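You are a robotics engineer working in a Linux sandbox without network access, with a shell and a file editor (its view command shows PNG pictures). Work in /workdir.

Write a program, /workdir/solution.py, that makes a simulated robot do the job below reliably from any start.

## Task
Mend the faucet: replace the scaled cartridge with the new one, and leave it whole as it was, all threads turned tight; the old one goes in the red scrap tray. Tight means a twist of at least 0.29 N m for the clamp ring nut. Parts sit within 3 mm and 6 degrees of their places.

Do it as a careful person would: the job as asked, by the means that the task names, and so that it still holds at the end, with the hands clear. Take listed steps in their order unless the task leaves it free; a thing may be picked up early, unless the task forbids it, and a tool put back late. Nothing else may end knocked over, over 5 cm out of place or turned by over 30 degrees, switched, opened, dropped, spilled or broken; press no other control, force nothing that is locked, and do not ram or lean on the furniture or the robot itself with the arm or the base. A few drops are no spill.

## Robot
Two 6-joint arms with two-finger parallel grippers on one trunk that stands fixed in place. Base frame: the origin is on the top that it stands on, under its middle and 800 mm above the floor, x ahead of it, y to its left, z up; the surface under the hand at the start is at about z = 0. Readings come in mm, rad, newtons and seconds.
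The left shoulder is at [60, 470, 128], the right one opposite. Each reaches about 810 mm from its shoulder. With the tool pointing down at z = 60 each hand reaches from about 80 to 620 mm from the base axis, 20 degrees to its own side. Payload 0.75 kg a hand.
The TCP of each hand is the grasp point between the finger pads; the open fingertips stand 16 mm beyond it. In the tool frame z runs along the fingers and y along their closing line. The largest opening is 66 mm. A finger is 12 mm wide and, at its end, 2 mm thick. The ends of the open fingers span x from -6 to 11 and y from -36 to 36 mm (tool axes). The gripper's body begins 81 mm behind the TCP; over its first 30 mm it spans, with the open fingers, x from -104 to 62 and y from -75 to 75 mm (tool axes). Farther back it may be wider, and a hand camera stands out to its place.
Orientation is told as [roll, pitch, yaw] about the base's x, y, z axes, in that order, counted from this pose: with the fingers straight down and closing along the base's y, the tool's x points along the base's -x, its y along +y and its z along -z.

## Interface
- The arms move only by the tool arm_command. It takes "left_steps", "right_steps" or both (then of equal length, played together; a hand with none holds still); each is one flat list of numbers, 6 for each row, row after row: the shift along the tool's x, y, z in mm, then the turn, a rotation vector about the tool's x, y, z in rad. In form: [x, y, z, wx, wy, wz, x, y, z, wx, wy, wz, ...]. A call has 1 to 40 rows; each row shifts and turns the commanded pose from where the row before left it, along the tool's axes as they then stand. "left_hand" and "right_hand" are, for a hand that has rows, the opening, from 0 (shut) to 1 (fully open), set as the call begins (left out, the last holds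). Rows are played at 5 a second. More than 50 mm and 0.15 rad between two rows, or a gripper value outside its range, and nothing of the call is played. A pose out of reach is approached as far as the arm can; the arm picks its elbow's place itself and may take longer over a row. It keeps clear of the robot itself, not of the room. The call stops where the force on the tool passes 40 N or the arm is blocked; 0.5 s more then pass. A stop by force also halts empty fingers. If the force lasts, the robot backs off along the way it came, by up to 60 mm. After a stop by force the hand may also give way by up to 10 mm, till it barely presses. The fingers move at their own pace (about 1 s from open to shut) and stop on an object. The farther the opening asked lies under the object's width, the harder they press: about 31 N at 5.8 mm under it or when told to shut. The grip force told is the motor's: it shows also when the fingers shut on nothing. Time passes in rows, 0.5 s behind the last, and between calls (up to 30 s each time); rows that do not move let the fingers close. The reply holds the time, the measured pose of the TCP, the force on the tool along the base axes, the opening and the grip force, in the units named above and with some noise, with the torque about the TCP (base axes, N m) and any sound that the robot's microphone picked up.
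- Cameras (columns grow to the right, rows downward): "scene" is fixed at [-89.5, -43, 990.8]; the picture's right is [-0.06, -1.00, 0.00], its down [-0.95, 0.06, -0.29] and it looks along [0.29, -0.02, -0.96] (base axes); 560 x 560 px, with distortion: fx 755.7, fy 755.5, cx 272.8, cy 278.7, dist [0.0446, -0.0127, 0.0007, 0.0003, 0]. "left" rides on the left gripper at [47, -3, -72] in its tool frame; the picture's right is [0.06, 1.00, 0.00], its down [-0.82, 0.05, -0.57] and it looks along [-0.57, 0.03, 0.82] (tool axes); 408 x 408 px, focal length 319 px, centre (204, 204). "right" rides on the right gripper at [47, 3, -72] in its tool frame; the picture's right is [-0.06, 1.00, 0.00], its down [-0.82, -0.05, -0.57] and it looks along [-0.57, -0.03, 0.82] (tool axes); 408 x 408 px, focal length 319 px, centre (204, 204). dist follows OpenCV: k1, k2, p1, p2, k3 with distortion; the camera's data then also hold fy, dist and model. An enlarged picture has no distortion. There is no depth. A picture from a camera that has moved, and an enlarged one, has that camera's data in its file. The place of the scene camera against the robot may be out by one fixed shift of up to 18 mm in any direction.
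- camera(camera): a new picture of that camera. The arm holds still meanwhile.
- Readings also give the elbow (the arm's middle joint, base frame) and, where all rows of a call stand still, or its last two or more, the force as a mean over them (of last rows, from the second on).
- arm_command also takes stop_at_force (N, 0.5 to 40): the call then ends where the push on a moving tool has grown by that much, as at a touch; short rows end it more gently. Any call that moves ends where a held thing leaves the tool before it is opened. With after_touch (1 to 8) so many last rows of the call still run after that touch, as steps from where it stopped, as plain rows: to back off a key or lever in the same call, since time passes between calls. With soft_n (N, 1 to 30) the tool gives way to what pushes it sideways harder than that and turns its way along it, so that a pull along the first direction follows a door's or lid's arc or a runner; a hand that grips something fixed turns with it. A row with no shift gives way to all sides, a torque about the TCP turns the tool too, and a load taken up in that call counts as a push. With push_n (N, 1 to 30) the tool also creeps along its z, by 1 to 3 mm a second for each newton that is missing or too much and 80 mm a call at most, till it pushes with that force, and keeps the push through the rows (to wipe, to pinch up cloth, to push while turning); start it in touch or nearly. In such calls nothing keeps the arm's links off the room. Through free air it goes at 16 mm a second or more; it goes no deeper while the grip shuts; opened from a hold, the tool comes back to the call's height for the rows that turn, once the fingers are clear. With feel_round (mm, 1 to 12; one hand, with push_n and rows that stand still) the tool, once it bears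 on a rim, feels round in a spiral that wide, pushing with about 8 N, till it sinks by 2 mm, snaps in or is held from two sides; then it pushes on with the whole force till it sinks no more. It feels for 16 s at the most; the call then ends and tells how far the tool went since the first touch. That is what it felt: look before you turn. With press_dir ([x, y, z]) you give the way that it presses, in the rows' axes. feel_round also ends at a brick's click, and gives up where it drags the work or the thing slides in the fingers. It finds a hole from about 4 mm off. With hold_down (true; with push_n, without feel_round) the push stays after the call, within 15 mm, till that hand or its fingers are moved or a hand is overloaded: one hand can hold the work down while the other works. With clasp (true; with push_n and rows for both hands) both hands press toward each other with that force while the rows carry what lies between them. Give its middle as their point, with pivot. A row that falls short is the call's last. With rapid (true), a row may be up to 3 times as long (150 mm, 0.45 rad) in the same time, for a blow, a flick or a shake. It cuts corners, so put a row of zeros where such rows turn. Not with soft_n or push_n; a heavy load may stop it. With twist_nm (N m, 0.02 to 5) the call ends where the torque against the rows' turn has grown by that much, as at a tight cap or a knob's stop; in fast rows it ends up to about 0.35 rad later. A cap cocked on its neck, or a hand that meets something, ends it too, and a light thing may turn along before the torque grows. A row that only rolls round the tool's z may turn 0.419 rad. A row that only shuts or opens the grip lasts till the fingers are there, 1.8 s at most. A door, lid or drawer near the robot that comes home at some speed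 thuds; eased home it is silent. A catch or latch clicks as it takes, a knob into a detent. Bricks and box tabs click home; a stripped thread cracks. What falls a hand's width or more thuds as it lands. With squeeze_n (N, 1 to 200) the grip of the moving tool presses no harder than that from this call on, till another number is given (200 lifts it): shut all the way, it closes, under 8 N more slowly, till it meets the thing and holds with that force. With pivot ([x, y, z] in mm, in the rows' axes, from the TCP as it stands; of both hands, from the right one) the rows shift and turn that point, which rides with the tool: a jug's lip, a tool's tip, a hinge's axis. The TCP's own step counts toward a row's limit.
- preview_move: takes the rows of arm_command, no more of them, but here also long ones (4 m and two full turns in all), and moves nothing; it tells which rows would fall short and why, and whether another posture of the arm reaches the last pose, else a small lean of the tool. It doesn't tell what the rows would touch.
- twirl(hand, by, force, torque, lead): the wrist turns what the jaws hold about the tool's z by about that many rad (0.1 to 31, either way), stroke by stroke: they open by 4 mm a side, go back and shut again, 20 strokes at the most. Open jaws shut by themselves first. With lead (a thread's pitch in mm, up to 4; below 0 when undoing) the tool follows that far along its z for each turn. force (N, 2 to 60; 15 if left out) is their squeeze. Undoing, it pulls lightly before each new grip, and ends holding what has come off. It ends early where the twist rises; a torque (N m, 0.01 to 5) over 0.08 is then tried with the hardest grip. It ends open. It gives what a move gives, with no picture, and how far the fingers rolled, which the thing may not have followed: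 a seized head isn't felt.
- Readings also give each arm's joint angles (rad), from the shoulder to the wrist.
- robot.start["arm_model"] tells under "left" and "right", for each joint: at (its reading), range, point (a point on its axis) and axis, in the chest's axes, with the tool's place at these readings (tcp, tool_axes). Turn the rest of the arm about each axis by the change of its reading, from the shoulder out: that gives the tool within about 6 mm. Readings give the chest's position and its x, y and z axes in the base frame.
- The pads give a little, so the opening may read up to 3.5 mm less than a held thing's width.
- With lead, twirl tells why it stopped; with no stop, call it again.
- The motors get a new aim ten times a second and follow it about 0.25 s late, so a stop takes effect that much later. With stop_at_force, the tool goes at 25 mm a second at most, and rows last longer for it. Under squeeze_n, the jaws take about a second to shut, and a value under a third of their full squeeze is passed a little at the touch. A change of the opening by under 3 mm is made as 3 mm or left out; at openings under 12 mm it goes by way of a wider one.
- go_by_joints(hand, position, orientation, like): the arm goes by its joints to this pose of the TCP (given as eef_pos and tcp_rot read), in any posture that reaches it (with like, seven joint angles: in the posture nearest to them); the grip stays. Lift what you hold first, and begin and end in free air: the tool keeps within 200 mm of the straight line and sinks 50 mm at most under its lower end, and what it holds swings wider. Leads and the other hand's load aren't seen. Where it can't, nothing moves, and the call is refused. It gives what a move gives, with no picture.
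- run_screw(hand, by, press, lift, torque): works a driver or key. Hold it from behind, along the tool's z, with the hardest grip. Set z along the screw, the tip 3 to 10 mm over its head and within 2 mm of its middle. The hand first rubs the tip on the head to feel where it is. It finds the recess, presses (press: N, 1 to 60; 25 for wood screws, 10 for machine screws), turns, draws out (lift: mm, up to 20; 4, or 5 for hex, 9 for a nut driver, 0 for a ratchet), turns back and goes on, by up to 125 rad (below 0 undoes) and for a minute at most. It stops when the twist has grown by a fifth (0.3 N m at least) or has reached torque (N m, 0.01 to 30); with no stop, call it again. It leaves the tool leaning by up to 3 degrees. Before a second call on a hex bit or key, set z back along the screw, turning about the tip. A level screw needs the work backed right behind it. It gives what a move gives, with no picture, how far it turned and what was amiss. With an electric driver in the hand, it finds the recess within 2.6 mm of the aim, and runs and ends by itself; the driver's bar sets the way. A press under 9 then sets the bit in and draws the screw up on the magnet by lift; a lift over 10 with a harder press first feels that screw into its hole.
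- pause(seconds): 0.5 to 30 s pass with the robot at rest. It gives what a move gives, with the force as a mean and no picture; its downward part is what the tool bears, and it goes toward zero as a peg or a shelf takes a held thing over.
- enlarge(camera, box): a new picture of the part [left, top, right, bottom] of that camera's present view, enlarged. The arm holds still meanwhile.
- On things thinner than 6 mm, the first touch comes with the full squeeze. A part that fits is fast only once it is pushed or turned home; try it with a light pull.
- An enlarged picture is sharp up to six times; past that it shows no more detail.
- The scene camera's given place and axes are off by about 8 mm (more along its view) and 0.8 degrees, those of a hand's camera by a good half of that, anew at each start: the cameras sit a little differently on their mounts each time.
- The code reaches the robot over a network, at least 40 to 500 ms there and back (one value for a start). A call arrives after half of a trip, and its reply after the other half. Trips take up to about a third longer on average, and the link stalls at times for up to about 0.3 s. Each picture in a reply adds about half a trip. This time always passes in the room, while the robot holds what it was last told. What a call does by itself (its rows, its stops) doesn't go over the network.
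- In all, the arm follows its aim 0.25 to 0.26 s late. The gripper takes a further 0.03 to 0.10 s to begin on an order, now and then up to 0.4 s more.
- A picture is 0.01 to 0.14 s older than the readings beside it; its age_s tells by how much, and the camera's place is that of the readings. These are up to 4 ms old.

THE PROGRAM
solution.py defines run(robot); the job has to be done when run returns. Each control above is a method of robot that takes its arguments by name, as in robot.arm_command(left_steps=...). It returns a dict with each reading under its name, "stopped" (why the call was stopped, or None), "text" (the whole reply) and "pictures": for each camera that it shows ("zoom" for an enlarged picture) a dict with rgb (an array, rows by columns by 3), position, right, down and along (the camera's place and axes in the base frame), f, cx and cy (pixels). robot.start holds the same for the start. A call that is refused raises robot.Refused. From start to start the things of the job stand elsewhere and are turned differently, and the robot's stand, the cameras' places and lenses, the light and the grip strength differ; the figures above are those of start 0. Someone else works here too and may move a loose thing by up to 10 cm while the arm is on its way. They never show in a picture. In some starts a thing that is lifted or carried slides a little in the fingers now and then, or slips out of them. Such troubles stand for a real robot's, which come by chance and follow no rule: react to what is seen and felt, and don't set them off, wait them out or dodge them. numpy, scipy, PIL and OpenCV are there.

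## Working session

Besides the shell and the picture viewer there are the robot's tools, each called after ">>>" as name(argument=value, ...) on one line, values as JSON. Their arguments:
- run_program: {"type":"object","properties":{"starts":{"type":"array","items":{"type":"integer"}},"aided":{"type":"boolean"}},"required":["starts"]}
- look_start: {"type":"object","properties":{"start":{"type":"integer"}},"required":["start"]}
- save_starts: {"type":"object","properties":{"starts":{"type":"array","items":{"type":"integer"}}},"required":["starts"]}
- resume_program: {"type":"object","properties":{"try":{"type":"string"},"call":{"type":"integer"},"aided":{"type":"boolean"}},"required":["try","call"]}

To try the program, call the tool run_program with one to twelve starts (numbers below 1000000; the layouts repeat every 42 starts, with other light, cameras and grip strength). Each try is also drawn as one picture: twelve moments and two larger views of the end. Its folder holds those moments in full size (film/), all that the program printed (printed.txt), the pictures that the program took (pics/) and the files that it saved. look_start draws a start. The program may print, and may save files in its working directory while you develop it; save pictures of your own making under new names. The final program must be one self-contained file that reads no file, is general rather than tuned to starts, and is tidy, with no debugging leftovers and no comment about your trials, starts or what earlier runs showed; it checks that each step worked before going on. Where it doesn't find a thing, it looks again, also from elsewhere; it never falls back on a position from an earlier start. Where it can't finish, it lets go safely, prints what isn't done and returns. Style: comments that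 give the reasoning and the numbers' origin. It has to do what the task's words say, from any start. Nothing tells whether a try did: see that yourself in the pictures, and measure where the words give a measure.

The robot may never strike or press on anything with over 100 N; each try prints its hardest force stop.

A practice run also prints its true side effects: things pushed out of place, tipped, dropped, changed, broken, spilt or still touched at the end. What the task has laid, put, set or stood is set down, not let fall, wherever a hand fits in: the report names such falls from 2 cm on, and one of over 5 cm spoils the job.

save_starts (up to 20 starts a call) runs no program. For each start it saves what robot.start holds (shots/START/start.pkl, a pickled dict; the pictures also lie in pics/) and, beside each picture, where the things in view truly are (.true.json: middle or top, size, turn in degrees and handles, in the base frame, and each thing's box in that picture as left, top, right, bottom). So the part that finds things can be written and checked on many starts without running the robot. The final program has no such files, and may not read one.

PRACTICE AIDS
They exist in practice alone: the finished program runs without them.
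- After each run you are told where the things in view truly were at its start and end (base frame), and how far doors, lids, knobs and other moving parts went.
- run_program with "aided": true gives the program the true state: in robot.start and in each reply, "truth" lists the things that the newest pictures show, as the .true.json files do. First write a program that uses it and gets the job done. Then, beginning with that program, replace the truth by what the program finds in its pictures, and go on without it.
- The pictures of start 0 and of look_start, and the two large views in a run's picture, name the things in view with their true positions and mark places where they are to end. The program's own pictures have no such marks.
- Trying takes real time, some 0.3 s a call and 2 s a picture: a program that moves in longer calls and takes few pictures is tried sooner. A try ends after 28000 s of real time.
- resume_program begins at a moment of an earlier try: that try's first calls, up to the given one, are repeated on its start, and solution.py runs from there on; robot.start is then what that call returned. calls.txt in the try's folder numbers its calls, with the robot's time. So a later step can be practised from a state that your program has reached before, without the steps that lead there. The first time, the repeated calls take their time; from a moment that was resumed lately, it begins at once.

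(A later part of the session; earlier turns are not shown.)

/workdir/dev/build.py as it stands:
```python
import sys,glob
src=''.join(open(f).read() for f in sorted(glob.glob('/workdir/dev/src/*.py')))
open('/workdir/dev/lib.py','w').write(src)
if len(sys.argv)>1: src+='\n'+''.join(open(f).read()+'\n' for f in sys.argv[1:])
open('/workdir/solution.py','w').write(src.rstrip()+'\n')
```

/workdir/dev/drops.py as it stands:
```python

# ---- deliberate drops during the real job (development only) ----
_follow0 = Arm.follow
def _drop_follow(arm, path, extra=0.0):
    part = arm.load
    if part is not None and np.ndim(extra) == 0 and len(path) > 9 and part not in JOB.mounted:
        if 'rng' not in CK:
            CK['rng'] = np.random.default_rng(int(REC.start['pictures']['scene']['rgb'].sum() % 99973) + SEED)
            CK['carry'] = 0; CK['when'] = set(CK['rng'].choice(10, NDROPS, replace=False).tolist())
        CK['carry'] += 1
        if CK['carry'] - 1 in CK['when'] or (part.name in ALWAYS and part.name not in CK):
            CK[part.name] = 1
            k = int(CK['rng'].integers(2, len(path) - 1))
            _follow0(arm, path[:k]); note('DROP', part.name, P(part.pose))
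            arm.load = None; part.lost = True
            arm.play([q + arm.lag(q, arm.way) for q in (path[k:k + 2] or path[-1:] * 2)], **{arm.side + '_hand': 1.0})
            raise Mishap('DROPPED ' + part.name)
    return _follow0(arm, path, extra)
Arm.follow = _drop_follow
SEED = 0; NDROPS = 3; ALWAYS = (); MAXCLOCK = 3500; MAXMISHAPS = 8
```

```bash
cd /workdir && cat dev/src/55_workplace.py
```

```text
# ---------------------------------------------------------------------------------------------
# The workplace: what stands where, and the ways of the hands through it
# ---------------------------------------------------------------------------------------------

# Table and board are drawn low, since fingertips may come closer to them than to other things.
SURFACES = [box((-700, 700), (-900, 900), (-50, -4)), box(BOARD_X, BOARD_Y, (0, BOARD_TOP - 4))]
# The leaflet leans behind the board; beside it and past the board's ends stand other people's things.
CLUTTER = [np.vstack([box([186], (-250, 250), [0]), box([380], (-250, 250), (0, 265))]),
           box((205, 600), (250, 900), (0, 150)), box((205, 600), (-900, -250), (0, 150)),
           box((0, 205), (400, 900), (0, 150)), box((0, 205), (-900, -400), (0, 150))]
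LEVER_REST = box((95, 125), (-107, -99), (BOARD_TOP, 26))       # a block on the board
HANDLE_AT_REST = flat_pose(110, -30, 0, BOARD_TOP)              # there the handle lies level
# The robot's camera pole and the feet and shoulders of its arms, in the base frame.
POLE = [cylinder(50, 0, 55), cylinder(37, 55, 95), np.vstack([ring(17, 95), ring(24, 700) - [180, 0, 0]])]
POLE += [solid + [60, y, 0] for y in (-470, 470) for solid in (cylinder(105, 0, 60), cylinder(58, 60, 220))]

# Places (x, y toward the arm's own side, z, yaw from its natural one) for calibrating an arm:
# spread in yaw to tell the camera's mount from the wrist's offsets, and high while it is rough.
VIEWPOINTS = [(0, 70, 215, 0), (-20, 30, 205, 0.9), (20, 30, 205, -0.9), (0, 0, 195, 2.2), (0, 0, 195, -2.2),
              (60, 130, 150, 0.3), (0, 30, 185, 0)]

TURNS = np.radians([0, 30, -30, 60, -60, 90, -90, 120, -120, 150, -150, 180])      # least first
CLEARANCE = 20.0    # over things on the way; a load may have slid 15 mm down in the fingers
SPARE = 14.0        # of the reach, left over in a plan, since things never go quite as planned

Plan = collections.namedtuple("Plan", "arm grasp width opening target")


def opened(width, gaps=11.0):
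    """An opening that leaves a gap on either side of a part."""
    return min(FULL_OPENING, width + 2 * gaps)


def first(items):
    return next(iter(items), None)


class Workplace:
    """Keeps track of the things on the table, and moves the hands without touching them."""

    def __init__(self, robot):
        self.robot = robot
        self.arms = [Arm(robot, "left"), Arm(robot, "right")]
        # The faucet's origin is on the table: it is the bench frame, unless someone moves it.
        self.faucet, self.tray = Body([PLATE] + BODY, np.eye(4)), make_tray()
        self.handle, self.dome, self.nut = make_handle(), make_dome(), make_nut()
        self.old, self.new = make_cartridge("scaled cartridge"), make_cartridge("new cartridge")
        self.things = [self.faucet, self.tray, self.handle, self.dome, self.nut, self.old, self.new]
        self.mounted = [self.old, self.nut, self.dome, self.handle]
        for part in self.mounted:
            part.pose, part.lost = self.seat_of(part), False
        self.surfaces, self.rest = Body(SURFACES, np.eye(4)), Body([LEVER_REST], np.eye(4))
        self.clutter, self.pole = Body(CLUTTER, np.eye(4)), Body(POLE)

    def seat_of(self, part):
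        return shifted(self.faucet.pose, z=part.seat)

    def holder(self, part):
        return first(arm for arm in self.arms if arm.load is part)

    def known(self, *others):
        return [thing for thing in self.things if not thing.lost and thing not in others]

    def obstacles(self, *others):
        """A lost thing counts where it was last seen: what fell may lie anywhere under that place."""
        placed = [thing for thing in self.things if thing.pose is not None and thing not in others]
        return [self.surfaces, self.rest, self.clutter, self.pole] + placed

    def is_over_faucet(self, part, where):
        return norm((where - self.faucet.pose)[:2, 3]) < 12 and where[2, 3] > part.seat - 5 and tilt_of(where) < 0.6

    def around(self, part, where):
        """What the hand must keep off with a part there. On the faucet, the others are inside it."""
        return self.obstacles(part, *self.mounted * bool(self.is_over_faucet(part, where)))

    def level(self, point):
        """The height of whatever a thing would stand on there."""
        supports = [(self.tray, (-46, 46), (-51, 51), BOARD_TOP + TRAY_FLOOR),
                    (self.faucet, PLATE_X, PLATE_Y, PLATE_TOP), (self.surfaces, BOARD_X, BOARD_Y, BOARD_TOP)]
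        for body, xs, ys, height in supports:
            if not body.lost:
                x, y, _ = apply(inv(body.pose), point)
                if xs[0] < x < xs[1] and ys[0] < y < ys[1]:
                    return height
        return 0.0

    # Setting up

    def park(self, arm):
        """Takes a hand to the side, out of the other's way and the overhead camera's view."""
        if not arm.parked:
            aside = down_pose(260, 430 * arm.sign, 290, -arm.sign * math.pi / 2)
            if arm.model is not None:
                self.go(arm, inv(arm.model.bench()) @ aside)
                aside = arm.chain.forward(arm.q)
            arm.jump(aside)
            arm.parked = True

    def find_board(self):
        """The bench frame in the base frame, as the overhead camera or else a hand's camera has it."""
        for arm in self.arms:
            self.park(arm)
        for arm in [None] + self.arms:
            if arm is not None:
                arm.jump(down_pose(230, 150 * arm.sign, 320, -arm.sign * math.pi / 2))
                arm.parked = False
            camera = "scene" if arm is None else arm.side
            found = find_bench(Picture(self.robot.camera(camera=camera)["pictures"][camera]))
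            if arm is not None:
                self.park(arm)
            if found is not None and found[1] > 100:
                return found[0]
        raise Mishap("the work board is not in view")

    def calibrate(self, arm, bench):
        arm.model = model = Calibration(arm.chain, arm.mount, bench)
        for x, y, z, yaw in VIEWPOINTS:
            goals = (down_pose(x, arm.sign * (y + aside), z, arm.sign * (yaw - math.pi / 2)) for aside in range(0, 400, 20))
            goal = first(goal for goal in goals if arm.solve(goal, None, SPARE) is not None)
            if goal is None:
                raise Mishap("the board is out of the %s arm's reach" % arm.side)
            self.travel(arm, goal)
            model.add_rough(arm.view(WHOLE_FAUCET))
            if len(model.views) == 3:
                model.find_fingers()
        model.refine((12, 6))
        model.find_fingers()
        model.refine((4, 3, 3))
        if model.misfit() > 0.3:
            raise Mishap("the %s camera's pictures do not agree with one another" % arm.side)

    # Ways

    def is_clear(self, tool, opening, bodies, margin=4.0):
        balls = hand_shape(opening)
        return all(body.lift(apply(tool, balls[:, :3]), balls[:, 3] + margin).max() <= 0 for body in bodies)

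    def hover(self, arm, tool, bodies, spare=0.0):
        """From 55 mm back, or else up, the open fingers are clear of a part and the camera sees it."""
        return first(hover for hover in (tool @ pose(np.eye(3), [0, 0, -55]), shifted(tool, z=55))
                     if arm.solve(hover, None, spare) is not None and self.is_clear(hover, FULL_OPENING, bodies))

    def route(self, arm, start, q, goal, shape, load, spare=0.0):
        """Joint angles up from start, across just over everything, and down to goal; or None.

        A load is carried low. An empty hand keeps over the height of a cartridge, in case one
        stands where it is not known to. The way bends aside where the arm cannot reach high enough."""
        end = arm.solve(goal)
        if end is None:
            return None
        chord = goal[:3, 3] - start[:3, 3]
        length = norm(chord[:2])
        shares = np.linspace(0, 1, int(max(length / 14, np.abs(end - q).max() / 0.12)) + 2)
        # The wrist turns evenly, so it never has to pass the end of its range.
        axes = np.array([arm.model.tool(q + share * (end - q))[:3, :3] for share in shares])
        offsets = shape[:, :3] @ axes.transpose(0, 2, 1)
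        floors = (120, 0) if load is None and length > 40 else (0,)
        for floor, bend in itertools.product(floors, (0, 70, -70, 140, -140) if length > 40 else (0,)):
            places = start[:3, 3] + np.outer(shares, chord) + np.outer(np.sin(math.pi * shares) * bend, unit(np.cross(chord, UP)))
            lifts = [body.lift(places[:, None] + offsets, shape[:, 3] + (4 if body is self.pole else CLEARANCE)).max(1)
                     for body in self.obstacles(load)]
            heights = np.maximum(places[:, 2] + np.maximum(np.max(lifts, 0), 0), floor)
            # No dips, and slopes of at most 1.5, since the soft arm cuts corners.
            heights = np.minimum(np.maximum.accumulate(heights), np.maximum.accumulate(heights[::-1])[::-1])
            apart = np.maximum(np.abs(shares[:, None] - shares) - shares[1], 0) * max(length, 14 * len(shares))
            places[:, 2] = (heights - 1.5 * apart).max(1)
            stops = [start] + [pose(*stop) for stop in zip(axes, places)] + [goal]
            path = [q]
            for here, there in zip(stops, stops[1:]):
                leg = arm.line(here, there, path[-1], 12.0 if here is start or there is goal else 30.0, spare)
                if leg is None or np.abs(leg[0] - path[-1]).max() > 0.6:
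                    break
                path += leg
            else:
                return path[1:]
        return None

    def way(self, arm, goal):
        """A route from where the arm is: direct, or else with a stop to turn in the open air."""
        start, shape = arm.tool(), arm.shape()
        detours = [[pose(end[:3, :3], [x, y * arm.sign, 190]) for end in (start, goal)] for x, y in ((10, 110), (-40, 200))]
        for stops in [[]] + detours:
            path = [arm.q]
            for here, there in zip([start] + stops, stops + [goal]):
                leg = self.route(arm, here, path[-1], there, shape, arm.load)
                if leg is None:
                    break
                path += leg
            else:
                return path[1:]
        return None

    def go(self, arm, goal):
        path = self.way(arm, goal)
        if path is None:
            raise Mishap("the %s arm has no way to where it should go" % arm.side)
        arm.follow(path)

    def travel(self, arm, goal):
        """Goes somewhere over the table, with the other hand out of the way."""
        for other in self.arms:
            if other is not arm:
                self.park(other)
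        self.go(arm, goal)

    def spots(self, part, postures):
        """Poses for a part on free places of the board: roomy ones first, then those near the faucet."""
        size = max([norm(((part.corners - part.middle) @ axes.T)[:, :2], axis=1).max() for axes in postures], default=0)
        grid = box(np.arange(BOARD_X[0] + size + 15, BOARD_X[1] - size - 15, 20),
                   np.arange(BOARD_Y[0] + size + 15, BOARD_Y[1] - size - 15, 20), [BOARD_TOP])
        bodies = self.known(part) + [self.rest] + [Body(self.handle.solids, HANDLE_AT_REST)] * (part is not self.handle)
        room = sum(np.all([np.isinf(body.lift(grid, size + space)) for body in bodies], 0) * 1 for space in (12, 28, 45))
        shoulders = apply(self.pole.pose, [arm.chain.shoulder for arm in self.arms])
        nearer = shoulders[int(norm(shoulders[1]) < norm(shoulders[0]) - 30)]       # the left side has more room
        stretch = np.maximum(norm(grid - nearer, axis=1) - 490, 0)
        prices = norm(grid - self.faucet.pose[:3, 3], axis=1) - 70 * room + 3 * stretch
        prices[room == 0] = np.inf
        for _ in range(12):
            if np.isinf(prices.min()):
                return
            place = grid[prices.argmin()]
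            prices[norm(grid - place, axis=1) < 60] = np.inf
            for axes, yaw in itertools.product(postures, TURNS):
                yield part.resting(turn([0, 0, bearing(part.pose) + yaw]) @ axes, place)

    def ways_to_take(self, part, start, mounting):
        """Plans without a target, each with its joint angles. Only where there is no roomy grasp
        may the fingers open less widely and brush what is next to the part."""
        bodies, reached = self.around(part, start), []
        for (grasp, width), arm in itertools.product(part.grasps(start, mounting), self.arms):
            q = arm.solve(start @ grasp, None, SPARE)
            if q is not None and self.hover(arm, start @ grasp, bodies, SPARE) is not None:
                reached.append((arm, grasp, width, q))
        for gaps, margin in ((11, 4), (7, 0), (6, -2)):
            ways = [(Plan(arm, grasp, width, opened(width, gaps), None), q) for arm, grasp, width, q in reached
                    if self.is_clear(start @ grasp, opened(width, gaps), bodies, margin)]
            if ways or mounting:
                break
        return ways

    def plans(self, part, start, targets, mounting):
        """The easiest arm and grasp for taking a part from start to each target that has one."""
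        holder = self.holder(part) if start is part.pose else None
        if holder is None:
            spare, ways = SPARE, self.ways_to_take(part, start, mounting)
        else:
            spare, ways = SPARE / 3, [(Plan(holder, inv(holder.grasp), holder.width, None, None), holder.q)]

        def price(plan, q, target):
            tool = target @ plan.grasp
            end = plan.arm.solve(tool, None, spare) if is_from_above(tool) else None
            if end is None:
                return np.inf
            # Held far from its middle, a part swings; and a finger under it is in its way when it is let go.
            swing = norm(apply(plan.grasp, PAD) - part.bulk.mean(0)) / 15
            return plan.arm.effort(q) + plan.arm.effort(end) + swing + 5 * abs(tool[2, 1])

        def works(plan, q, target):
            arm, tool, bodies = plan.arm, target @ plan.grasp, self.around(part, target)
            return (self.is_clear(tool, opened(plan.width), bodies) and self.hover(arm, tool, bodies, spare) is not None
                    and self.route(arm, start @ plan.grasp, q, tool, loaded_shape(plan.width, part, inv(plan.grasp)), part, spare)
                    and (holder is not None or start is not part.pose
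                         or self.way(arm, self.hover(arm, start @ plan.grasp, self.around(part, start)))))

        for target in targets:
            prices = [price(plan, q, target) for plan, q in ways]
            plan = first(ways[i][0] for i in np.argsort(prices) if prices[i] < np.inf and works(*ways[i], target))
            if plan is not None:
                yield plan._replace(target=target)

    def detour(self, part, targets, mounting):
        """A plan that sets a part down nearer to what is needed, where no one grasp gets it there.

        A hand at the table can turn a part by about 90 degrees, so it may take several of them."""
        def righted():
            return self.spots(part, [part.upright] + part.rightings)

        as_it_is = turn([0, 0, -bearing(part.pose)]) @ part.pose[:3, :3]
        stages = [([part.upright], targets, mounting), (part.rightings, None, False),
                  (part.reposes, righted, False), ([as_it_is], None, False)]
        for postures, onward, onward_mounting in stages:
            for plan in self.plans(part, part.pose, self.spots(part, postures), part in self.mounted):
                if onward is None or first(self.plans(part, plan.target, onward(), onward_mounting)):
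                    return plan
        raise Mishap("no arm can take the %s where it should go" % part.name)

    # Looking

    def covers(self, *others):
        return [solid for body in self.known(*others) + [self.rest] for solid in body.covers()]

    def sight(self, picture, thing):
        return Sight(picture, self.known(thing) + [self.rest, self.pole])

    def overhead(self):
        """A picture from the fixed camera, set by the board's edges."""
        for arm in self.arms:
            self.park(arm)
        picture = Picture(self.robot.camera(camera="scene")["pictures"]["scene"])
        picture.pose = self.pole.pose @ picture.pose
        spread = np.array([25, 25, 20, 0.03, 0.03, 0.03])
        rough_align(picture, self.covers(self.faucet) + BODY, spread)
        align(picture, self.covers(self.faucet) + BODY, spread)
        picture.hide_robot()
        return picture

    def look_from(self, arm, goals):
        """A free hand's picture from the first of some poses that it can get to, or None."""
        for goal in goals if arm.load is None else ():
            if (arm.solve(goal, None, SPARE) is not None
                    and self.is_clear(shifted(goal, z=-10), FULL_OPENING, self.obstacles()) and self.way(arm, goal)):
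                self.travel(arm, goal)
                return arm.view().picture
        return None

    def survey(self, near):
        """Pictures of the whole work area: from overhead, and then from the hands, nearest first."""
        yield self.overhead()
        places = box((-130, 40), (-260, -130, 0, 130, 260), [210])
        for x, y, z in places[np.argsort(norm(places - near, axis=1))]:
            for arm in self.arms:
                picture = self.look_from(arm, [down_pose(x, y + 60 * arm.sign, z, -arm.sign * math.pi / 2)])
                if picture is not None:
                    yield picture
                    break

    def look_around(self, point):
        """Pictures of a point from three or four sides. The camera stands 47 mm ahead of the TCP
        and 72 mm over it; looking back at a slope of 0.55, it sees just past the fingertips."""
        pictures = []
        for arm in sorted(self.arms, key=lambda arm: norm(apply(self.pole.pose, arm.chain.shoulder) - point)):
            for yaw in (2.2, 0.75, -0.75, -2.2) if len(pictures) < 3 else ():
                picture = self.look_from(arm, (down_pose(*point[:2], z, yaw - arm.sign * math.pi / 2)
                                               @ pose(np.eye(3), [0.55 * (z - point[2] + 72) - 47, 0, 0])
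                                               for z in (125, 160, 190, 220) if z > point[2] + 70))
                pictures += [picture] * (picture is not None)
        return pictures

    def cubes(self, near, reach):
        """Where a part may have come to rest: on the ground, or up on something."""
        steps = np.arange(-reach, reach + 1, CUBE)
        cubes = box(near[0] + steps, near[1] + steps, np.arange(11, 140, CUBE))
        cubes = cubes[((cubes > TABLE.min(0)) & (cubes < TABLE.max(0)))[:, :2].all(1)]
        return cubes[(cubes[:, 2] < CUBE) | (np.min([body.distance(cubes) for body in self.known()], 0) < 18)]

    def is_possible(self, part, where):
        """Whether a part has room there. On the faucet's axis, the parts go into one another."""
        core = apply(where, np.vstack([(solid[::3] + solid.mean(0)) / 2 for solid in part.solids]))
        return all(np.mean(body.distance(core) < -1.5) < 0.15 for body in self.around(part, where)
                   if body is not self.faucet or not self.is_over_faucet(part, where))

    def looks_right(self, part, sights, where):
        """The cartridges have one shape, but the new one is blue and the scaled one brown."""
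        body, blues = apply(where, cylinder(15, 15, 40)), []
        for picture in (sight.picture for sight in sights):
            facing = body[np.argsort(norm(body - picture.pose[:3, 3], axis=1))[:16]]
            blues.append(np.median(picture.lookup(picture.blue, picture.project(facing))))
        return part not in (self.old, self.new) or (np.median(blues) > 0.2) == (part is self.new)

    def identify(self, part, sights, near, reach):
        """The best match for a part within reach of a point."""
        rough = (where for where in hunt(part, sights, self.cubes(near, reach)) if self.is_possible(part, where))
        matches = [fit_pose(part, sights, where) for where in itertools.islice(rough, 40)]
        matches = sorted((match for match in matches if self.is_possible(part, match.pose)), key=lambda match: -match.weight)[:6]
        if part in (self.old, self.new):        # the hunt passes over the lug
            spins = [flat_pose(0, 0, yaw) for yaw in np.radians(range(0, 360, 10))]
            matches = [fit_pose(part, sights, best(judge(part, sights, match.pose @ spin) for spin in spins).pose)
                       for match in matches]
        return best(match for match in matches if self.looks_right(part, sights, match.pose))

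    def inspect(self, part, near, reach):
        """Looks for a part from all round a point, and once more round the part if it lies aside."""
        sights, aim = [], near
        for _ in range(2):
            sights += [self.sight(picture, part) for picture in self.look_around(aim)]
            match = self.identify(part, sights, near, reach)
            if match.quality < FAIR or norm(apply(match.pose, part.middle) - aim) < 35:
                break
            aim = apply(match.pose, part.middle)
        return match

    def spot(self, picture):
        """The two places where a picture shows the most edges on what should be bare ground."""
        unknown = picture.outline([TABLE]) > picture.outline(self.covers() + self.clutter.covers() + self.pole.covers(), 3)
        rim = cv2.morphologyEx(picture.outline([BOARD]), cv2.MORPH_GRADIENT, np.ones((13, 13), np.uint8))
        edges = Sight(picture, []).lines.max(0) ** 2 * (unknown > rim)
        size = 18 * picture.f / picture.pose[2, 3]
        busy = blur(edges.astype(np.float32), size) * size
        peaks = np.argwhere((busy > 0.5) & (busy == cv2.dilate(busy, np.ones((int(3 * size),) * 2, np.uint8))))
        return picture.at_height(peaks[np.argsort(-busy[tuple(peaks.T)])[:2], ::-1], 30)

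    def hints(self, part):
        """Where to look for a lost part, and how far round: first where it was last seen."""
        near, tried = np.zeros(3), []
        if part.pose is not None:
            near = np.minimum(part.centre(), [np.inf, np.inf, 50])
            tried.append(near)
            yield near, 72
        for picture in self.survey(near):
            for place in self.spot(picture):
                if all(norm((place - other)[:2]) > 40 for other in tried):
                    tried.append(place)
                    yield place, 48

    def search(self, part):
        """Finds a part in whatever way it lies. A faint match is taken only if there is no good one."""
        part.lost, matches = True, [best([])]
        for near, reach in self.hints(part):
            matches.append(self.inspect(part, near, reach))
            if matches[-1].quality > GOOD:
                break
        _, quality, where = max(matches, key=lambda match: match.quality)
        if quality < FAIR:
            raise Mishap("the %s is nowhere to be seen" % part.name)
        level = self.level(where[:3, 3])
        if tilt_of(where) < 0.06 and abs(where[2, 3] - level) < 2.5:        # it stands flat
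            where = flat_pose(where[0, 3], where[1, 3], heading(where), level)
        part.pose, part.lost = where, False

    def search_tray(self):
        for picture in self.survey(np.zeros(3) if self.tray.pose is None else self.tray.centre()):
            found = find_slab(picture, np.where(picture.warm > 0.55, 1.0, -1.0), self.tray.corners, flat_pose(40, 0), 340)
            if found is not None:
                self.tray.pose = fit_pose(self.tray, [self.sight(picture, self.tray)], shifted(found, z=BOARD_TOP),
                                          2 * ON_THE_FLAT, (12, 12, 8, 6)).pose
                self.confirm(self.tray, picture)
                if not self.tray.lost:
                    return
        raise Mishap("the scrap tray is nowhere to be seen")

    def confirm(self, thing, picture):
        """Corrects a resting thing's pose by a picture. Returns whether it is still there."""
        match = fit_pose(thing, [self.sight(picture, thing)], thing.pose, ON_THE_FLAT)
        thing.lost = match.quality < FAIR
        if not thing.lost:
            thing.pose = match.pose
        return not thing.lost

    def move_faucet(self, where):
        for part in self.mounted:
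            part.pose = where @ inv(self.faucet.pose) @ part.pose
        self.faucet.pose = where

    def fit_faucet(self, picture, reaches=(10, 4, 3)):
        """Corrects the faucet's pose by its plate's edges. Returns whether enough of them fit."""
        camera, before = picture.pose, self.faucet.pose
        covers = [apply(inv(before), solid) for solid in self.covers(self.faucet)] + BODY
        picture.pose = inv(before) @ camera
        fitting = align(picture, covers, np.array([2, 2, 1e-3, 1e-6, 1e-6, 0.02]), reaches, with_rim=False)
        in_view = edges_in_view(picture, covers, with_rim=False)[0]
        found, picture.pose = camera @ inv(picture.pose), camera
        # The long edges would still fit after a shift along them, so the ends are counted apart.
        ends = [(np.abs(points[:, 0]) < PLATE_X[1] - 4).sum() for points in (fitting, in_view)]
        if len(fitting) < max(15, 0.65 * len(in_view)) or ends[0] < 0.3 * ends[1] - 1:
            return False
        self.move_faucet(flat_pose(found[0, 3], found[1, 3], heading(found)))
        return True

    def confirm_faucet(self, picture):
        """The faucet stands loose, so it is checked before each step on it. Returns whether it stayed."""
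        before = self.faucet.pose
        if self.fit_faucet(picture):
            return norm(gap(self.faucet.pose, before)[:3]) < 8
        for picture in self.survey(before[:3, 3]):
            votes = np.where(picture.blue > picture.board_blue - 0.28, -1.0, picture.light < 110)    # dark grey
            found = find_slab(picture, votes, PLATE, before, 130)
            if found is not None:
                self.move_faucet(found)
                if self.fit_faucet(picture, (30, 15, 6, 3)):
                    return False
                self.move_faucet(before)
        raise Mishap("the faucet is nowhere to be seen")

    def confirm_grasp(self, arm, picture):
        """Finds how the part sits in the fingers: between the pads it can slide and swing."""
        part, tool, sights = arm.load, arm.tool(), [self.sight(picture, arm.load)]
        x, y, z = tool[:3, :3].T
        freedoms = np.array([np.r_[2 * x, 0, 0, 0], np.r_[2 * z, 0, 0, 0], np.r_[0, 0, 0, 0.03 * y]])
        match = best(fit_pose(part, sights, shifted(part.pose, z=rise), freedoms) for rise in range(8, -25, -4))
        if match.quality > FAIR:
            part.pose, arm.grasp = match.pose, inv(tool) @ match.pose
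```

```bash
cd /workdir && cat dev/src/50_arm.py && cat dev/h2.py
```

```text
# ---------------------------------------------------------------------------------------------
# Moving a soft arm
# ---------------------------------------------------------------------------------------------

def hand_shape(opening):
    """Balls (x, y, z, radius) that take in the hand: fingers, rail, both cameras and the wrist."""
    finger = np.array([[3, 1, 11, 5], [3, 2, 2, 8], [3, 5, -12, 12], [-6, 8, -32, 14], [12, 8, -32, 14],
                       [-16, 11, -56, 16], [16, 11, -56, 16], [0, 11, -72, 18]]) + [0, opening / 2, 0, 0]
    rail = [[x, y, -98, 17] for x in (-12, 12) for y in range(-60, 61, 20)]
    cameras = [[48, 0, -86, 17]] + [[x, y, z, 20] for x, z in ((-75, -106), (-106, -116)) for y in (-12, 12)]
    wrist = [[-10, 0, z, 48] for z in (-150, -200)]
    return np.vstack([finger, finger * [1, -1, 1, 1], rail, cameras, wrist])


def loaded_shape(opening, part, grasp):
    return np.vstack([hand_shape(opening), np.c_[apply(grasp, part.bulk), np.zeros(len(part.bulk))]])


class Arm:
    """One arm, steered joint by joint, so that sag, friction and pushes can be allowed for.

    A joint is a spring between its aim and where it is. It trails the aim by its sag plus a band
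    of friction in the direction of travel, and presses by whatever the aim lies beyond that."""

    STIFFNESS = np.array([60.0, 130.0, 100.0, 10.0, 37.0, 10.0])        # N m / rad
    SAG = np.array([0, -2.5, -2.5, 0, 0, 0]) * 1e-3                     # rad per N m of weight
    BAND = np.array([4.5, 11.5, 8.5, 3, 2.5, 5]) * 1e-3                 # rad
    REACH = 600             # shoulder to wrist; the arm is straight at 606

    def __init__(self, robot, side):
        self.robot, self.side = robot, side
        self.sign = 1 if side == "left" else -1
        self.chain = Chain(robot.start, side)
        self.load = self.grasp = self.width = None      # the part in hand, its pose in the tool's frame
        self.sounds = ""
        self.read(robot.start)
        self.mount = inv(self.chain.forward(self.q)) @ Picture(robot.start["pictures"][side]).pose
        self.model = None
        self.aim, self.commanded = self.q.copy(), self.chain.forward(self.q)
        self.way = np.zeros(6)                  # the direction in which each joint was last driven
        self.parked = False

    def read(self, reply):
        told = pose(Rotation.from_euler("xyz", reply[self.side + "_tcp_rot"]).as_matrix() @ TOOL_DOWN,
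                    reply[self.side + "_eef_pos"])
        joints = np.array(reply[self.side + "_joint angles"])[JOINTS]
        self.q = self.chain.inverse(told, joints)       # the pose is told more finely than the joints
        if self.q is None:
            self.q = joints
        self.opening = reply[self.side + "_width"]
        self.force = np.array(reply[self.side + "_contact_force"])
        self.twist = reply[self.side + "_moment"][2]
        self.sounds += str(reply.get("heard") or "")
        if self.load is not None:
            self.load.pose = self.tool() @ self.grasp

    def roll(self):
        """The last joint's angle, counted anticlockwise from above; the arms are mirror images."""
        return self.sign * self.q[5]

    def tool(self):
        return self.model.tool(self.q)

    def shape(self):
        return hand_shape(self.opening) if self.load is None else loaded_shape(self.opening, self.load, self.grasp)

    def effort(self, q):
        """A price for a posture: the arm is at its best unstretched and with the tool upright."""
        tool, points, _ = self.chain.links(q)
        lean = math.pi - tilt_of(tool)
        stretch = max(0.0, norm(points[4] - self.chain.shoulder) - 480)
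        return (4 + lean) * lean + 0.3 * abs(q[5]) + stretch / 70 + 0.2 * self.parked

    def solve(self, tool, near=None, spare=0.0):
        """The joint readings for a true pose, or None unless it is reached with `spare` mm left."""
        wrist = apply(self.model.bench() @ tool, [0, 0, -200])
        foot = norm((apply(self.model.bench() @ tool, [[0, 0, 0], [0, 0, -200]]) - self.chain.points[0])[:, :2], axis=1)
        if norm(wrist - self.chain.shoulder) > self.REACH - spare or foot.min() < 110 + spare:
            return None
        if near is None:        # start from a posture that faces the goal, with the elbow up
            x, y = (wrist - self.chain.shoulder)[:2]
            near = np.array([math.atan2(y, x) * self.chain.axes[0, 2], 0.2, 1.5, 0.0, 1.4, 0.0])
            now = self.chain.forward(near)
            near[5] = self.chain.links(near)[2][5] @ turn_vector((self.model.bench() @ tool @ inv(now))[:3, :3])
        q = self.model.readings_for(tool, near)
        if q is None:
            return None
        q[5] = wrap(q[5])
        room = np.r_[q - self.chain.limits[:, 0], self.chain.limits[:, 1] - q, 1.5 - abs(q[3]), q[4] - 0.2]
        return q if room.min() > 0.04 + spare / 150 else None       # the last two keep off the wrist's flip

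    def lag(self, q, way):
        return self.SAG * self.chain.weight_torques(q) + self.BAND * way

    def jump(self, told):
        """Goes to a pose as the robot reads it. This also makes the commanded pose known."""
        angles = Rotation.from_matrix(told[:3, :3] @ TOOL_DOWN).as_euler("xyz")
        self.read(self.robot.go_by_joints(hand=self.side, position=told[:3, 3].tolist(), orientation=angles.tolist()))
        self.aim, self.commanded = self.chain.inverse(told, self.q), told

    def play(self, aims, **options):
        """Drives the joints' aims through a list."""
        rows, reached, last, commanded = [], [], self.aim, self.commanded
        for aim in aims:
            step = gap(self.chain.forward(aim), self.chain.forward(last))
            count = int(max(norm(step[:3]) / 42, norm(step[3:]) / 0.135, abs(aim[5] - last[5]) / 0.135)) + 1
            for share in np.arange(1, count + 1) / count:
                between = last + share * (aim - last)
                row = inv(commanded) @ self.chain.forward(between)
                # The robot keeps a row to 0.1 mm and 0.01 degrees; the next row makes up the rest.
                shift, spin = row[:3, 3].round(1), np.radians(np.degrees(turn_vector(row[:3, :3])).round(2))
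                commanded = commanded @ pose(turn(spin), shift)
                rows.append(np.r_[shift, spin])
                reached.append((between, commanded))
            last = aim
        self.parked = False
        for first in range(0, len(rows), 40):
            reply = self.robot.arm_command(**{self.side + "_steps": np.ravel(rows[first:first + 40]).tolist()}, **options)
            self.read(reply)
            self.aim, self.commanded = reached[first:first + 40][-1]
            stopped = reply["stopped"] or ("out of reach" in reply["text"] and "a pose was out of its reach")
            if stopped:     # the robot now holds the arm where it is
                self.way = np.zeros(6)
                self.aim = self.q + self.lag(self.q, self.way)
                self.commanded = self.chain.forward(self.aim)
            if self.load is not None and self.opening < self.width - 4:
                part, self.load = self.load, None
                part.lost = True
                raise Mishap("the %s slipped out of the fingers" % part.name)
            if stopped:
                raise Mishap("the %s arm was stopped: %s" % (self.side, stopped))

    def follow(self, path, extra=0.0):
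        """Drives the joints themselves along a list of angles."""
        aims, last = [], self.q
        for q in path:
            self.way = np.where(np.abs(q - last) > 0.0012, np.sign(q - last), self.way)
            aims.append(q + self.lag(q, self.way) + extra)
            last = q
        self.play(aims + aims[-1:] * 2)

    def line(self, start, goal, q, stride=15.0, spare=0.0):
        """Joint angles along the short, straight way between two true poses; None if out of reach."""
        step, path = gap(goal, start), []
        count = int(max(norm(step[:3]) / stride, norm(step[3:]) / 0.12)) + 1
        for share in np.arange(1, count + 1) / count:
            q = self.solve(nudged(start, share * step), q, spare)
            if q is None:
                return None
            path.append(q)
        return path

    def move(self, goal, stride=15.0):
        path = self.line(self.tool(), goal, self.q, stride)
        if path is None:
            raise Mishap("a pose is out of the %s arm's reach" % self.side)
        self.follow(path)

    def trim(self, goal, point):
        """Puts a point of the tool over its goal with the wrist alone, which has little friction."""
        tool = self.tool()
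        slopes = self.chain.jacobian(self.q + self.model.offsets(self.q))[:, 3:]
        spin = self.model.bench()[:3, :3].T @ slopes[3:]
        shift = self.model.bench()[:3, :3].T @ slopes[:3] + np.cross(spin.T, tool[:3, :3] @ point).T
        miss = np.r_[(apply(goal, point) - apply(tool, point))[:2], gap(goal, tool)[3:] @ tool[:3, 2]]
        step = np.r_[0, 0, 0, np.linalg.lstsq(np.vstack([shift[:2], tool[:3, 2] @ spin]), miss, rcond=0.001)[0]]
        step = np.clip(step, -0.03, 0.03) * (np.abs(step) > [1, 1, 1, 0.0015, 0.0015, 0.008])
        way = np.where(step != 0, np.sign(step), self.way)
        aim = self.aim + 0.6 * (step + self.BAND * (way - self.way))
        self.way = way
        self.play([aim] * 2)

    def settle(self, goal, point=PAD, within=0.8):
        """Closes in on a pose until a point of the tool is over its place within so many mm."""
        q = self.solve(goal, self.q)
        if q is None:
            raise Mishap("a pose is out of the %s arm's reach" % self.side)
        self.way[:3] = 0        # aims in the middle of the bands, so that the big joints do not creep
        self.play([np.r_[(q + self.lag(q, self.way))[:3], self.aim[3:]]] * 2)
        misses = []
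        for _ in range(5):
            tool = self.tool()
            misses.append(norm((apply(goal, point) - apply(tool, point))[:2]))
            if misses[-1] < within and abs(gap(goal, tool)[5]) < 0.02:
                break
            if len(misses) > 2 and misses[-1] > max(misses[-3], 2.0):       # something holds the hand
                break
            self.trim(goal, point)

    def relax(self):
        """Takes off whatever the arm presses with."""
        self.way = np.zeros(6)
        self.play([self.q + self.lag(self.q, self.way)] * 2)

    def give(self, force):
        """How far the aims must lead for the tool to push up with this force (N)."""
        return self.chain.jacobian(self.q)[2] * force * 1e-3 / self.STIFFNESS

    def slide(self, goal, most, stride=4.0, until=None):
        """Goes straight up or down to a pose in short steps, pushing harder where it sticks.

        Returns whether it got there, or heard the sound `until`, with no more than `most` N."""
        height, force, self.sounds = self.tool()[2, 3], 0.0, ""
        sense = np.sign(goal[2, 3] - height)
        for _ in range(60):
            left = sense * (goal[2, 3] - height)
            if left < 1.0 or (until and until in self.sounds):
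                return True
            ahead = shifted(goal, z=-sense * max(0.0, left - stride))
            q, further = self.solve(ahead, self.q), self.solve(shifted(ahead, z=-1), self.q)
            if q is None or further is None:
                raise Mishap("a pose is out of the %s arm's reach" % self.side)
            self.way = np.clip(sense * (q - further) / 0.0005, -1, 1)
            self.play([q + self.lag(q, self.way) + self.give(sense * force)] * 2)
            gained, height = sense * (self.tool()[2, 3] - height), self.tool()[2, 3]
            if gained > 0.7:
                force = max(0.0, force - 0.4 * max(0.0, gained - 2))        # the arm gives 0.4 N / mm
            elif until and until in self.sounds:
                return True
            elif force >= most or abs(self.force[2]) > 31:                  # the robot stops at 40 N
                break
            else:
                force = min(most, force + 1.5 + 0.15 * force)
        return False

    def feel(self, goal):
        """Circles and twists a little while bearing down, so that a part on a rim finds its way in."""
        level, path = shifted(goal, z=self.tool()[2, 3] - goal[2, 3]), []
        for angle in np.linspace(0, 4 * math.pi, 25)[1:]:
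            size = math.sin(angle / 4)
            step = size * np.array([2.2 * math.cos(angle), 2.2 * math.sin(angle), 0, 0, 0, 0.15 * math.sin(1.5 * angle)])
            path.append(self.solve(nudged(level, step), self.q))
        self.follow([q for q in path if q is not None], self.give(-4.0))

    def wait(self):
        self.read(self.robot.pause(seconds=0.5))
        return self

    def hold(self, part, grasp):
        self.load, self.grasp, self.width = part, grasp, self.opening
        part.pose = self.tool() @ grasp

    def grip(self, opening):
        self.load = None
        self.play([self.aim] * 2, **{self.side + "_hand": opening / FULL_OPENING})

    def view(self, covers=()):
        view = View(Picture(self.robot.camera(camera=self.side)["pictures"][self.side]), self.q, self.opening, covers)
        self.model.place(view)
        return view


# ---- development harness ----
import pickle, os, time, sys, types, traceback
np.set_printoptions(precision=1, suppress=True, linewidth=220)
LOG, TRACE, SHOTS, CK = [], [], [], {}
class Rec:
    def __init__(s, robot, n=0):
        s._r = robot; s.start = robot.start; s.Refused = robot.Refused; s.n = n; s.last = robot.start; s.truth = {}; s.fresh = {}
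        for t in robot.start.get('truth') or []: s.truth[t['name']] = t
    def __getattr__(s, name):
        if name.startswith('_'): raise AttributeError(name)
        f = getattr(s._r, name)
        def g(**k):
            s.n += 1
            t0 = time.time()
            try: r = f(**k)
            except s.Refused as e: note('REFUSED', name, e); raise
            if 'clock' in r: s.last = r
            if r.get('truth'): s.fresh = {t['name']: t for t in r['truth']}; s.truth.update(s.fresh)
            LOG.append(dict(n=s.n, real=time.time() - t0, name=name, args=k, r={a: b for a, b in r.items() if a != 'pictures'}))
            if r.get('heard'): note('heard', r['heard'])
            if r.get('stopped'): note('STOPPED', r['stopped'])
            if r.get('clock', 0) > MAXCLOCK: note('ABORT clock'); raise SystemExit
            return r
        return g
    def __reduce__(s): return (dict, ())
REC = JOB = None
def note(*a):
    TRACE.append(f"{REC.n:4d} {REC.last.get('clock', 0):5.0f} " + ' '.join(str(x) for x in a))
def P(T): return 'None' if T is None else f"{T[:3,3].round(1)} b{bearing(T)*57.3:.0f} t{tilt_of(T)*57.3:.0f}"
def TL(T): return f"{T[:3,3].round(1)} y{heading(T)*57.3:.0f} l{180-tilt_of(T)*57.3:.1f}"
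NAMES = {'handle': 'faucet handle', 'scrap tray': 'red scrap tray', 'faucet': 'faucet body'}
def TR(th, T=None):
    T = th.pose if T is None else T
    t = REC.fresh.get(NAMES.get(th.name, th.name))
    if t is None or T is None or JOB.pole.pose is None: return ''
    o = np.round(inv(JOB.pole.pose)[:2, 3] / 50) * 50
    return f"| true c{np.array(t['centre']) - [*o, 0]} b{wrap(math.radians(t['yaw'] + 90))*57.3:.0f} t{t['tilt']} (mine c{apply(T, th.middle).round(1)})"
def patch(cls, name, after=None, before=None):
    f = getattr(cls, name)
    def g(self, *a, **k):
        if before: before(self, *a, **k)
        r = f(self, *a, **k)
        if after: after(self, r, *a, **k)
        return r
    setattr(cls, name, g)
def shot(tag, p, **k):
    SHOTS.append(dict(n=REC.n, tag=tag, rgb=p.rgb.astype(np.uint8), f=p.f, centre=p.centre, cam=p.pose.copy(), hidden=p.hidden.copy(), truth=REC.fresh,
        things={t.name: (t.pose, t.lost) for t in JOB.things}, pole=JOB.pole.pose, **k))
_best = best; _fit = fit_pose; LAST = {}
def fit_pose(*a, **k):
    LAST['fit'] = r = _fit(*a, **k); return r
def best(*a, **k):
    LAST['best'] = r = _best(*a, **k); return r
_align = align; LASTAL = [0]
def align(*a, **k):
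    r = _align(*a, **k); LASTAL[0] = (len(r), int((np.abs(r[:, 0]) < 46).sum())); return r
_print = print
def print(*a):
    note('PRINT', *a); _print(f'[{REC.n}]', *a)
    CK['mishaps'] = CK.get('mishaps', 0) + ('While' in a[0])
    if CK['mishaps'] > MAXMISHAPS: raise SystemExit
def AS(a): return f"{a.side[0]} {TL(a.tool())} w{a.opening:.1f} F{a.force} M{a.twist}"
def install():
    W = Workplace
    patch(W, 'calibrate', lambda s, r, a, b: note('calib', a.side, f'misfit {a.model.misfit():.3f}', [len(v.edges[0]) for v in a.model.views], 'off', (a.model.x[:6]*1000).round(), 'mount', a.model.x[6:9], 'bench', P(a.model.bench()), 'told', P(b)))
    patch(W, 'confirm', lambda s, r, t, p: note('confirm', t.name, r, f"q{LAST['fit'].quality:.2f}", P(t.pose), TR(t)), lambda s, t, p: shot('confirm ' + t.name, p))
    patch(W, 'spot', lambda s, r, p: note('spot', r[:, :2].round().tolist()), lambda s, p: shot('spot', p))
    def id0(s, t, sights, near, reach):
        LAST['t'] = time.process_time()
        for g in sights: shot('look ' + t.name, g.picture, near=near, reach=reach)
    patch(W, 'identify', lambda s, r, t, sights, near, reach: note('identify', t.name, len(sights), 'near', near, f"q{r.quality:.2f} w{r.weight:.0f} {time.process_time() - LAST['t']:.0f}s", P(r.pose), TR(t, r.pose)), id0)
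    patch(W, 'confirm_faucet', lambda s, r, p: note('faucet', r, LASTAL[0], P(s.faucet.pose), TR(s.faucet)), lambda s, p: shot('faucet', p))
    def cg0(s, a, p): CK['g'] = a.load.pose; shot('grasp ' + a.load.name, p, tool=a.tool())
    patch(W, 'confirm_grasp', lambda s, r, a, p: note('grasp', a.load.name, f"q{LAST['best'].quality:.2f}", 'step', gap(a.load.pose, CK['g']) * [1, 1, 1, 57.3, 57.3, 57.3], TR(a.load)), cg0)
    patch(W, 'detour', lambda s, r, t, *a: note('detour', t.name, 'to', P(r.target), 'leans', TL(t.pose @ r.grasp), TL(r.target @ r.grasp)))
    patch(Job, 'take', lambda s, r, t, pl, sure=False: note('take', t.name, r, 'SURE' * bool(sure), AS(pl.arm), 'grip', REC.last[pl.arm.side + '_finger_force'], 'to', P(pl.target)))
    patch(Job, 'let_go', None, lambda s, a: note('let_go', AS(a)))
    patch(Job, 'turn_nut', lambda s, r, a, ang, lift=0: note('turn', f'{ang:.2f}', AS(a)) if abs(ang) not in (0.18, 0.58) or a.twist > 0.27 else None)
    patch(Arm, 'slide', lambda a, r, g, *k, **kw: note('slide', r, f'goal {g[2,3]:.1f}', AS(a)))
    patch(Arm, 'feel', lambda a, r, g: note('feel', AS(a)))
    patch(Arm, 'settle', lambda a, r, g, point=PAD, within=0: note('settle', (apply(a.tool(), point) - apply(g, point)).round(1), AS(a)))
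    def follow(a, r, path, extra=0.0):
        if len(path) > 3 and np.ndim(extra) == 0: note('  follow', len(path), 'miss', gap(a.tool(), a.model.tool(path[-1]))[:3], AS(a))
    patch(Arm, 'follow', follow)
    init = Job.__init__
    def make(self, robot):
        global JOB
        JOB = self
        if RESUME: self.__dict__.update(RESUME.__dict__); self.robot = robot; [setattr(a, 'robot', robot) for a in self.arms]
        else: init(self, robot); self.faucet.name = 'faucet'; self.faucet.middle = np.array([0, -25., 50])
    Job.__init__ = make
    for name in STEPS:
        def wrapstep(name=name, f=getattr(Job, name)):
            def g(self, *a):
                key = name + ''.join('_' + x.name.split()[0] for x in a)
                if RESUME and not CK.get('on'):
                    if key != CK['from']: return
                    CK['on'] = True
                elif key not in CK:
                    CK[key] = 1; _register()
                    for arm in self.arms:
                        if arm.model: arm.model.views = []; arm.model.fingers = arm.model.fingers and (1,)
                    pickle.dump((REC.n, self), open(f'ck_{key}.pkl', 'wb'))
                note('==', key)
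                if key == STOP_AT: raise SystemExit
                return f(self, *a)
            return g
        setattr(Job, name, wrapstep())
STEPS = ['set_up', 'find_spare', 'lay_aside', 'scrap', 'put_on', 'tighten', 'finish']
def _register():
    m = types.ModuleType('lib'); m.__dict__.update(globals()); sys.modules['lib'] = m
    for v in list(globals().values()):
        if isinstance(v, type) and v.__module__ in ('<run_path>', 'solution', '__main__', 'builtins') and v.__name__ in globals() and v not in (dict, list):
            try: v.__module__ = 'lib'
            except TypeError: pass
MAXCLOCK = 2600; MAXMISHAPS = 5; RESUME = None; FROM = None; STOP_AT = None
_run = run
def run(robot):
    global REC, RESUME
    n = 0
    if FROM:
        _register(); n, RESUME = pickle.load(open(f'/workdir/runs/{FROM[0]}/ck_{FROM[1]}.pkl', 'rb')); CK['from'] = FROM[1]
    REC = Rec(robot, n); install(); t = time.process_time()
    try: _run(REC)
    except SystemExit: pass
    except Exception: note(traceback.format_exc()); _print(traceback.format_exc()[-900:])
    finally:
        note('cpu', round(time.process_time() - t))
        open('trace.txt', 'w').write('\n'.join(TRACE) + '\n'); pickle.dump(LOG, open('log.pkl', 'wb')); pickle.dump(SHOTS, open('shots.pkl', 'wb'))
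```

```bash
cd /workdir && python3 dev/build.py dev/h2.py dev/drops.py && python3 -c "import solution"
```

```text
(no output)
```

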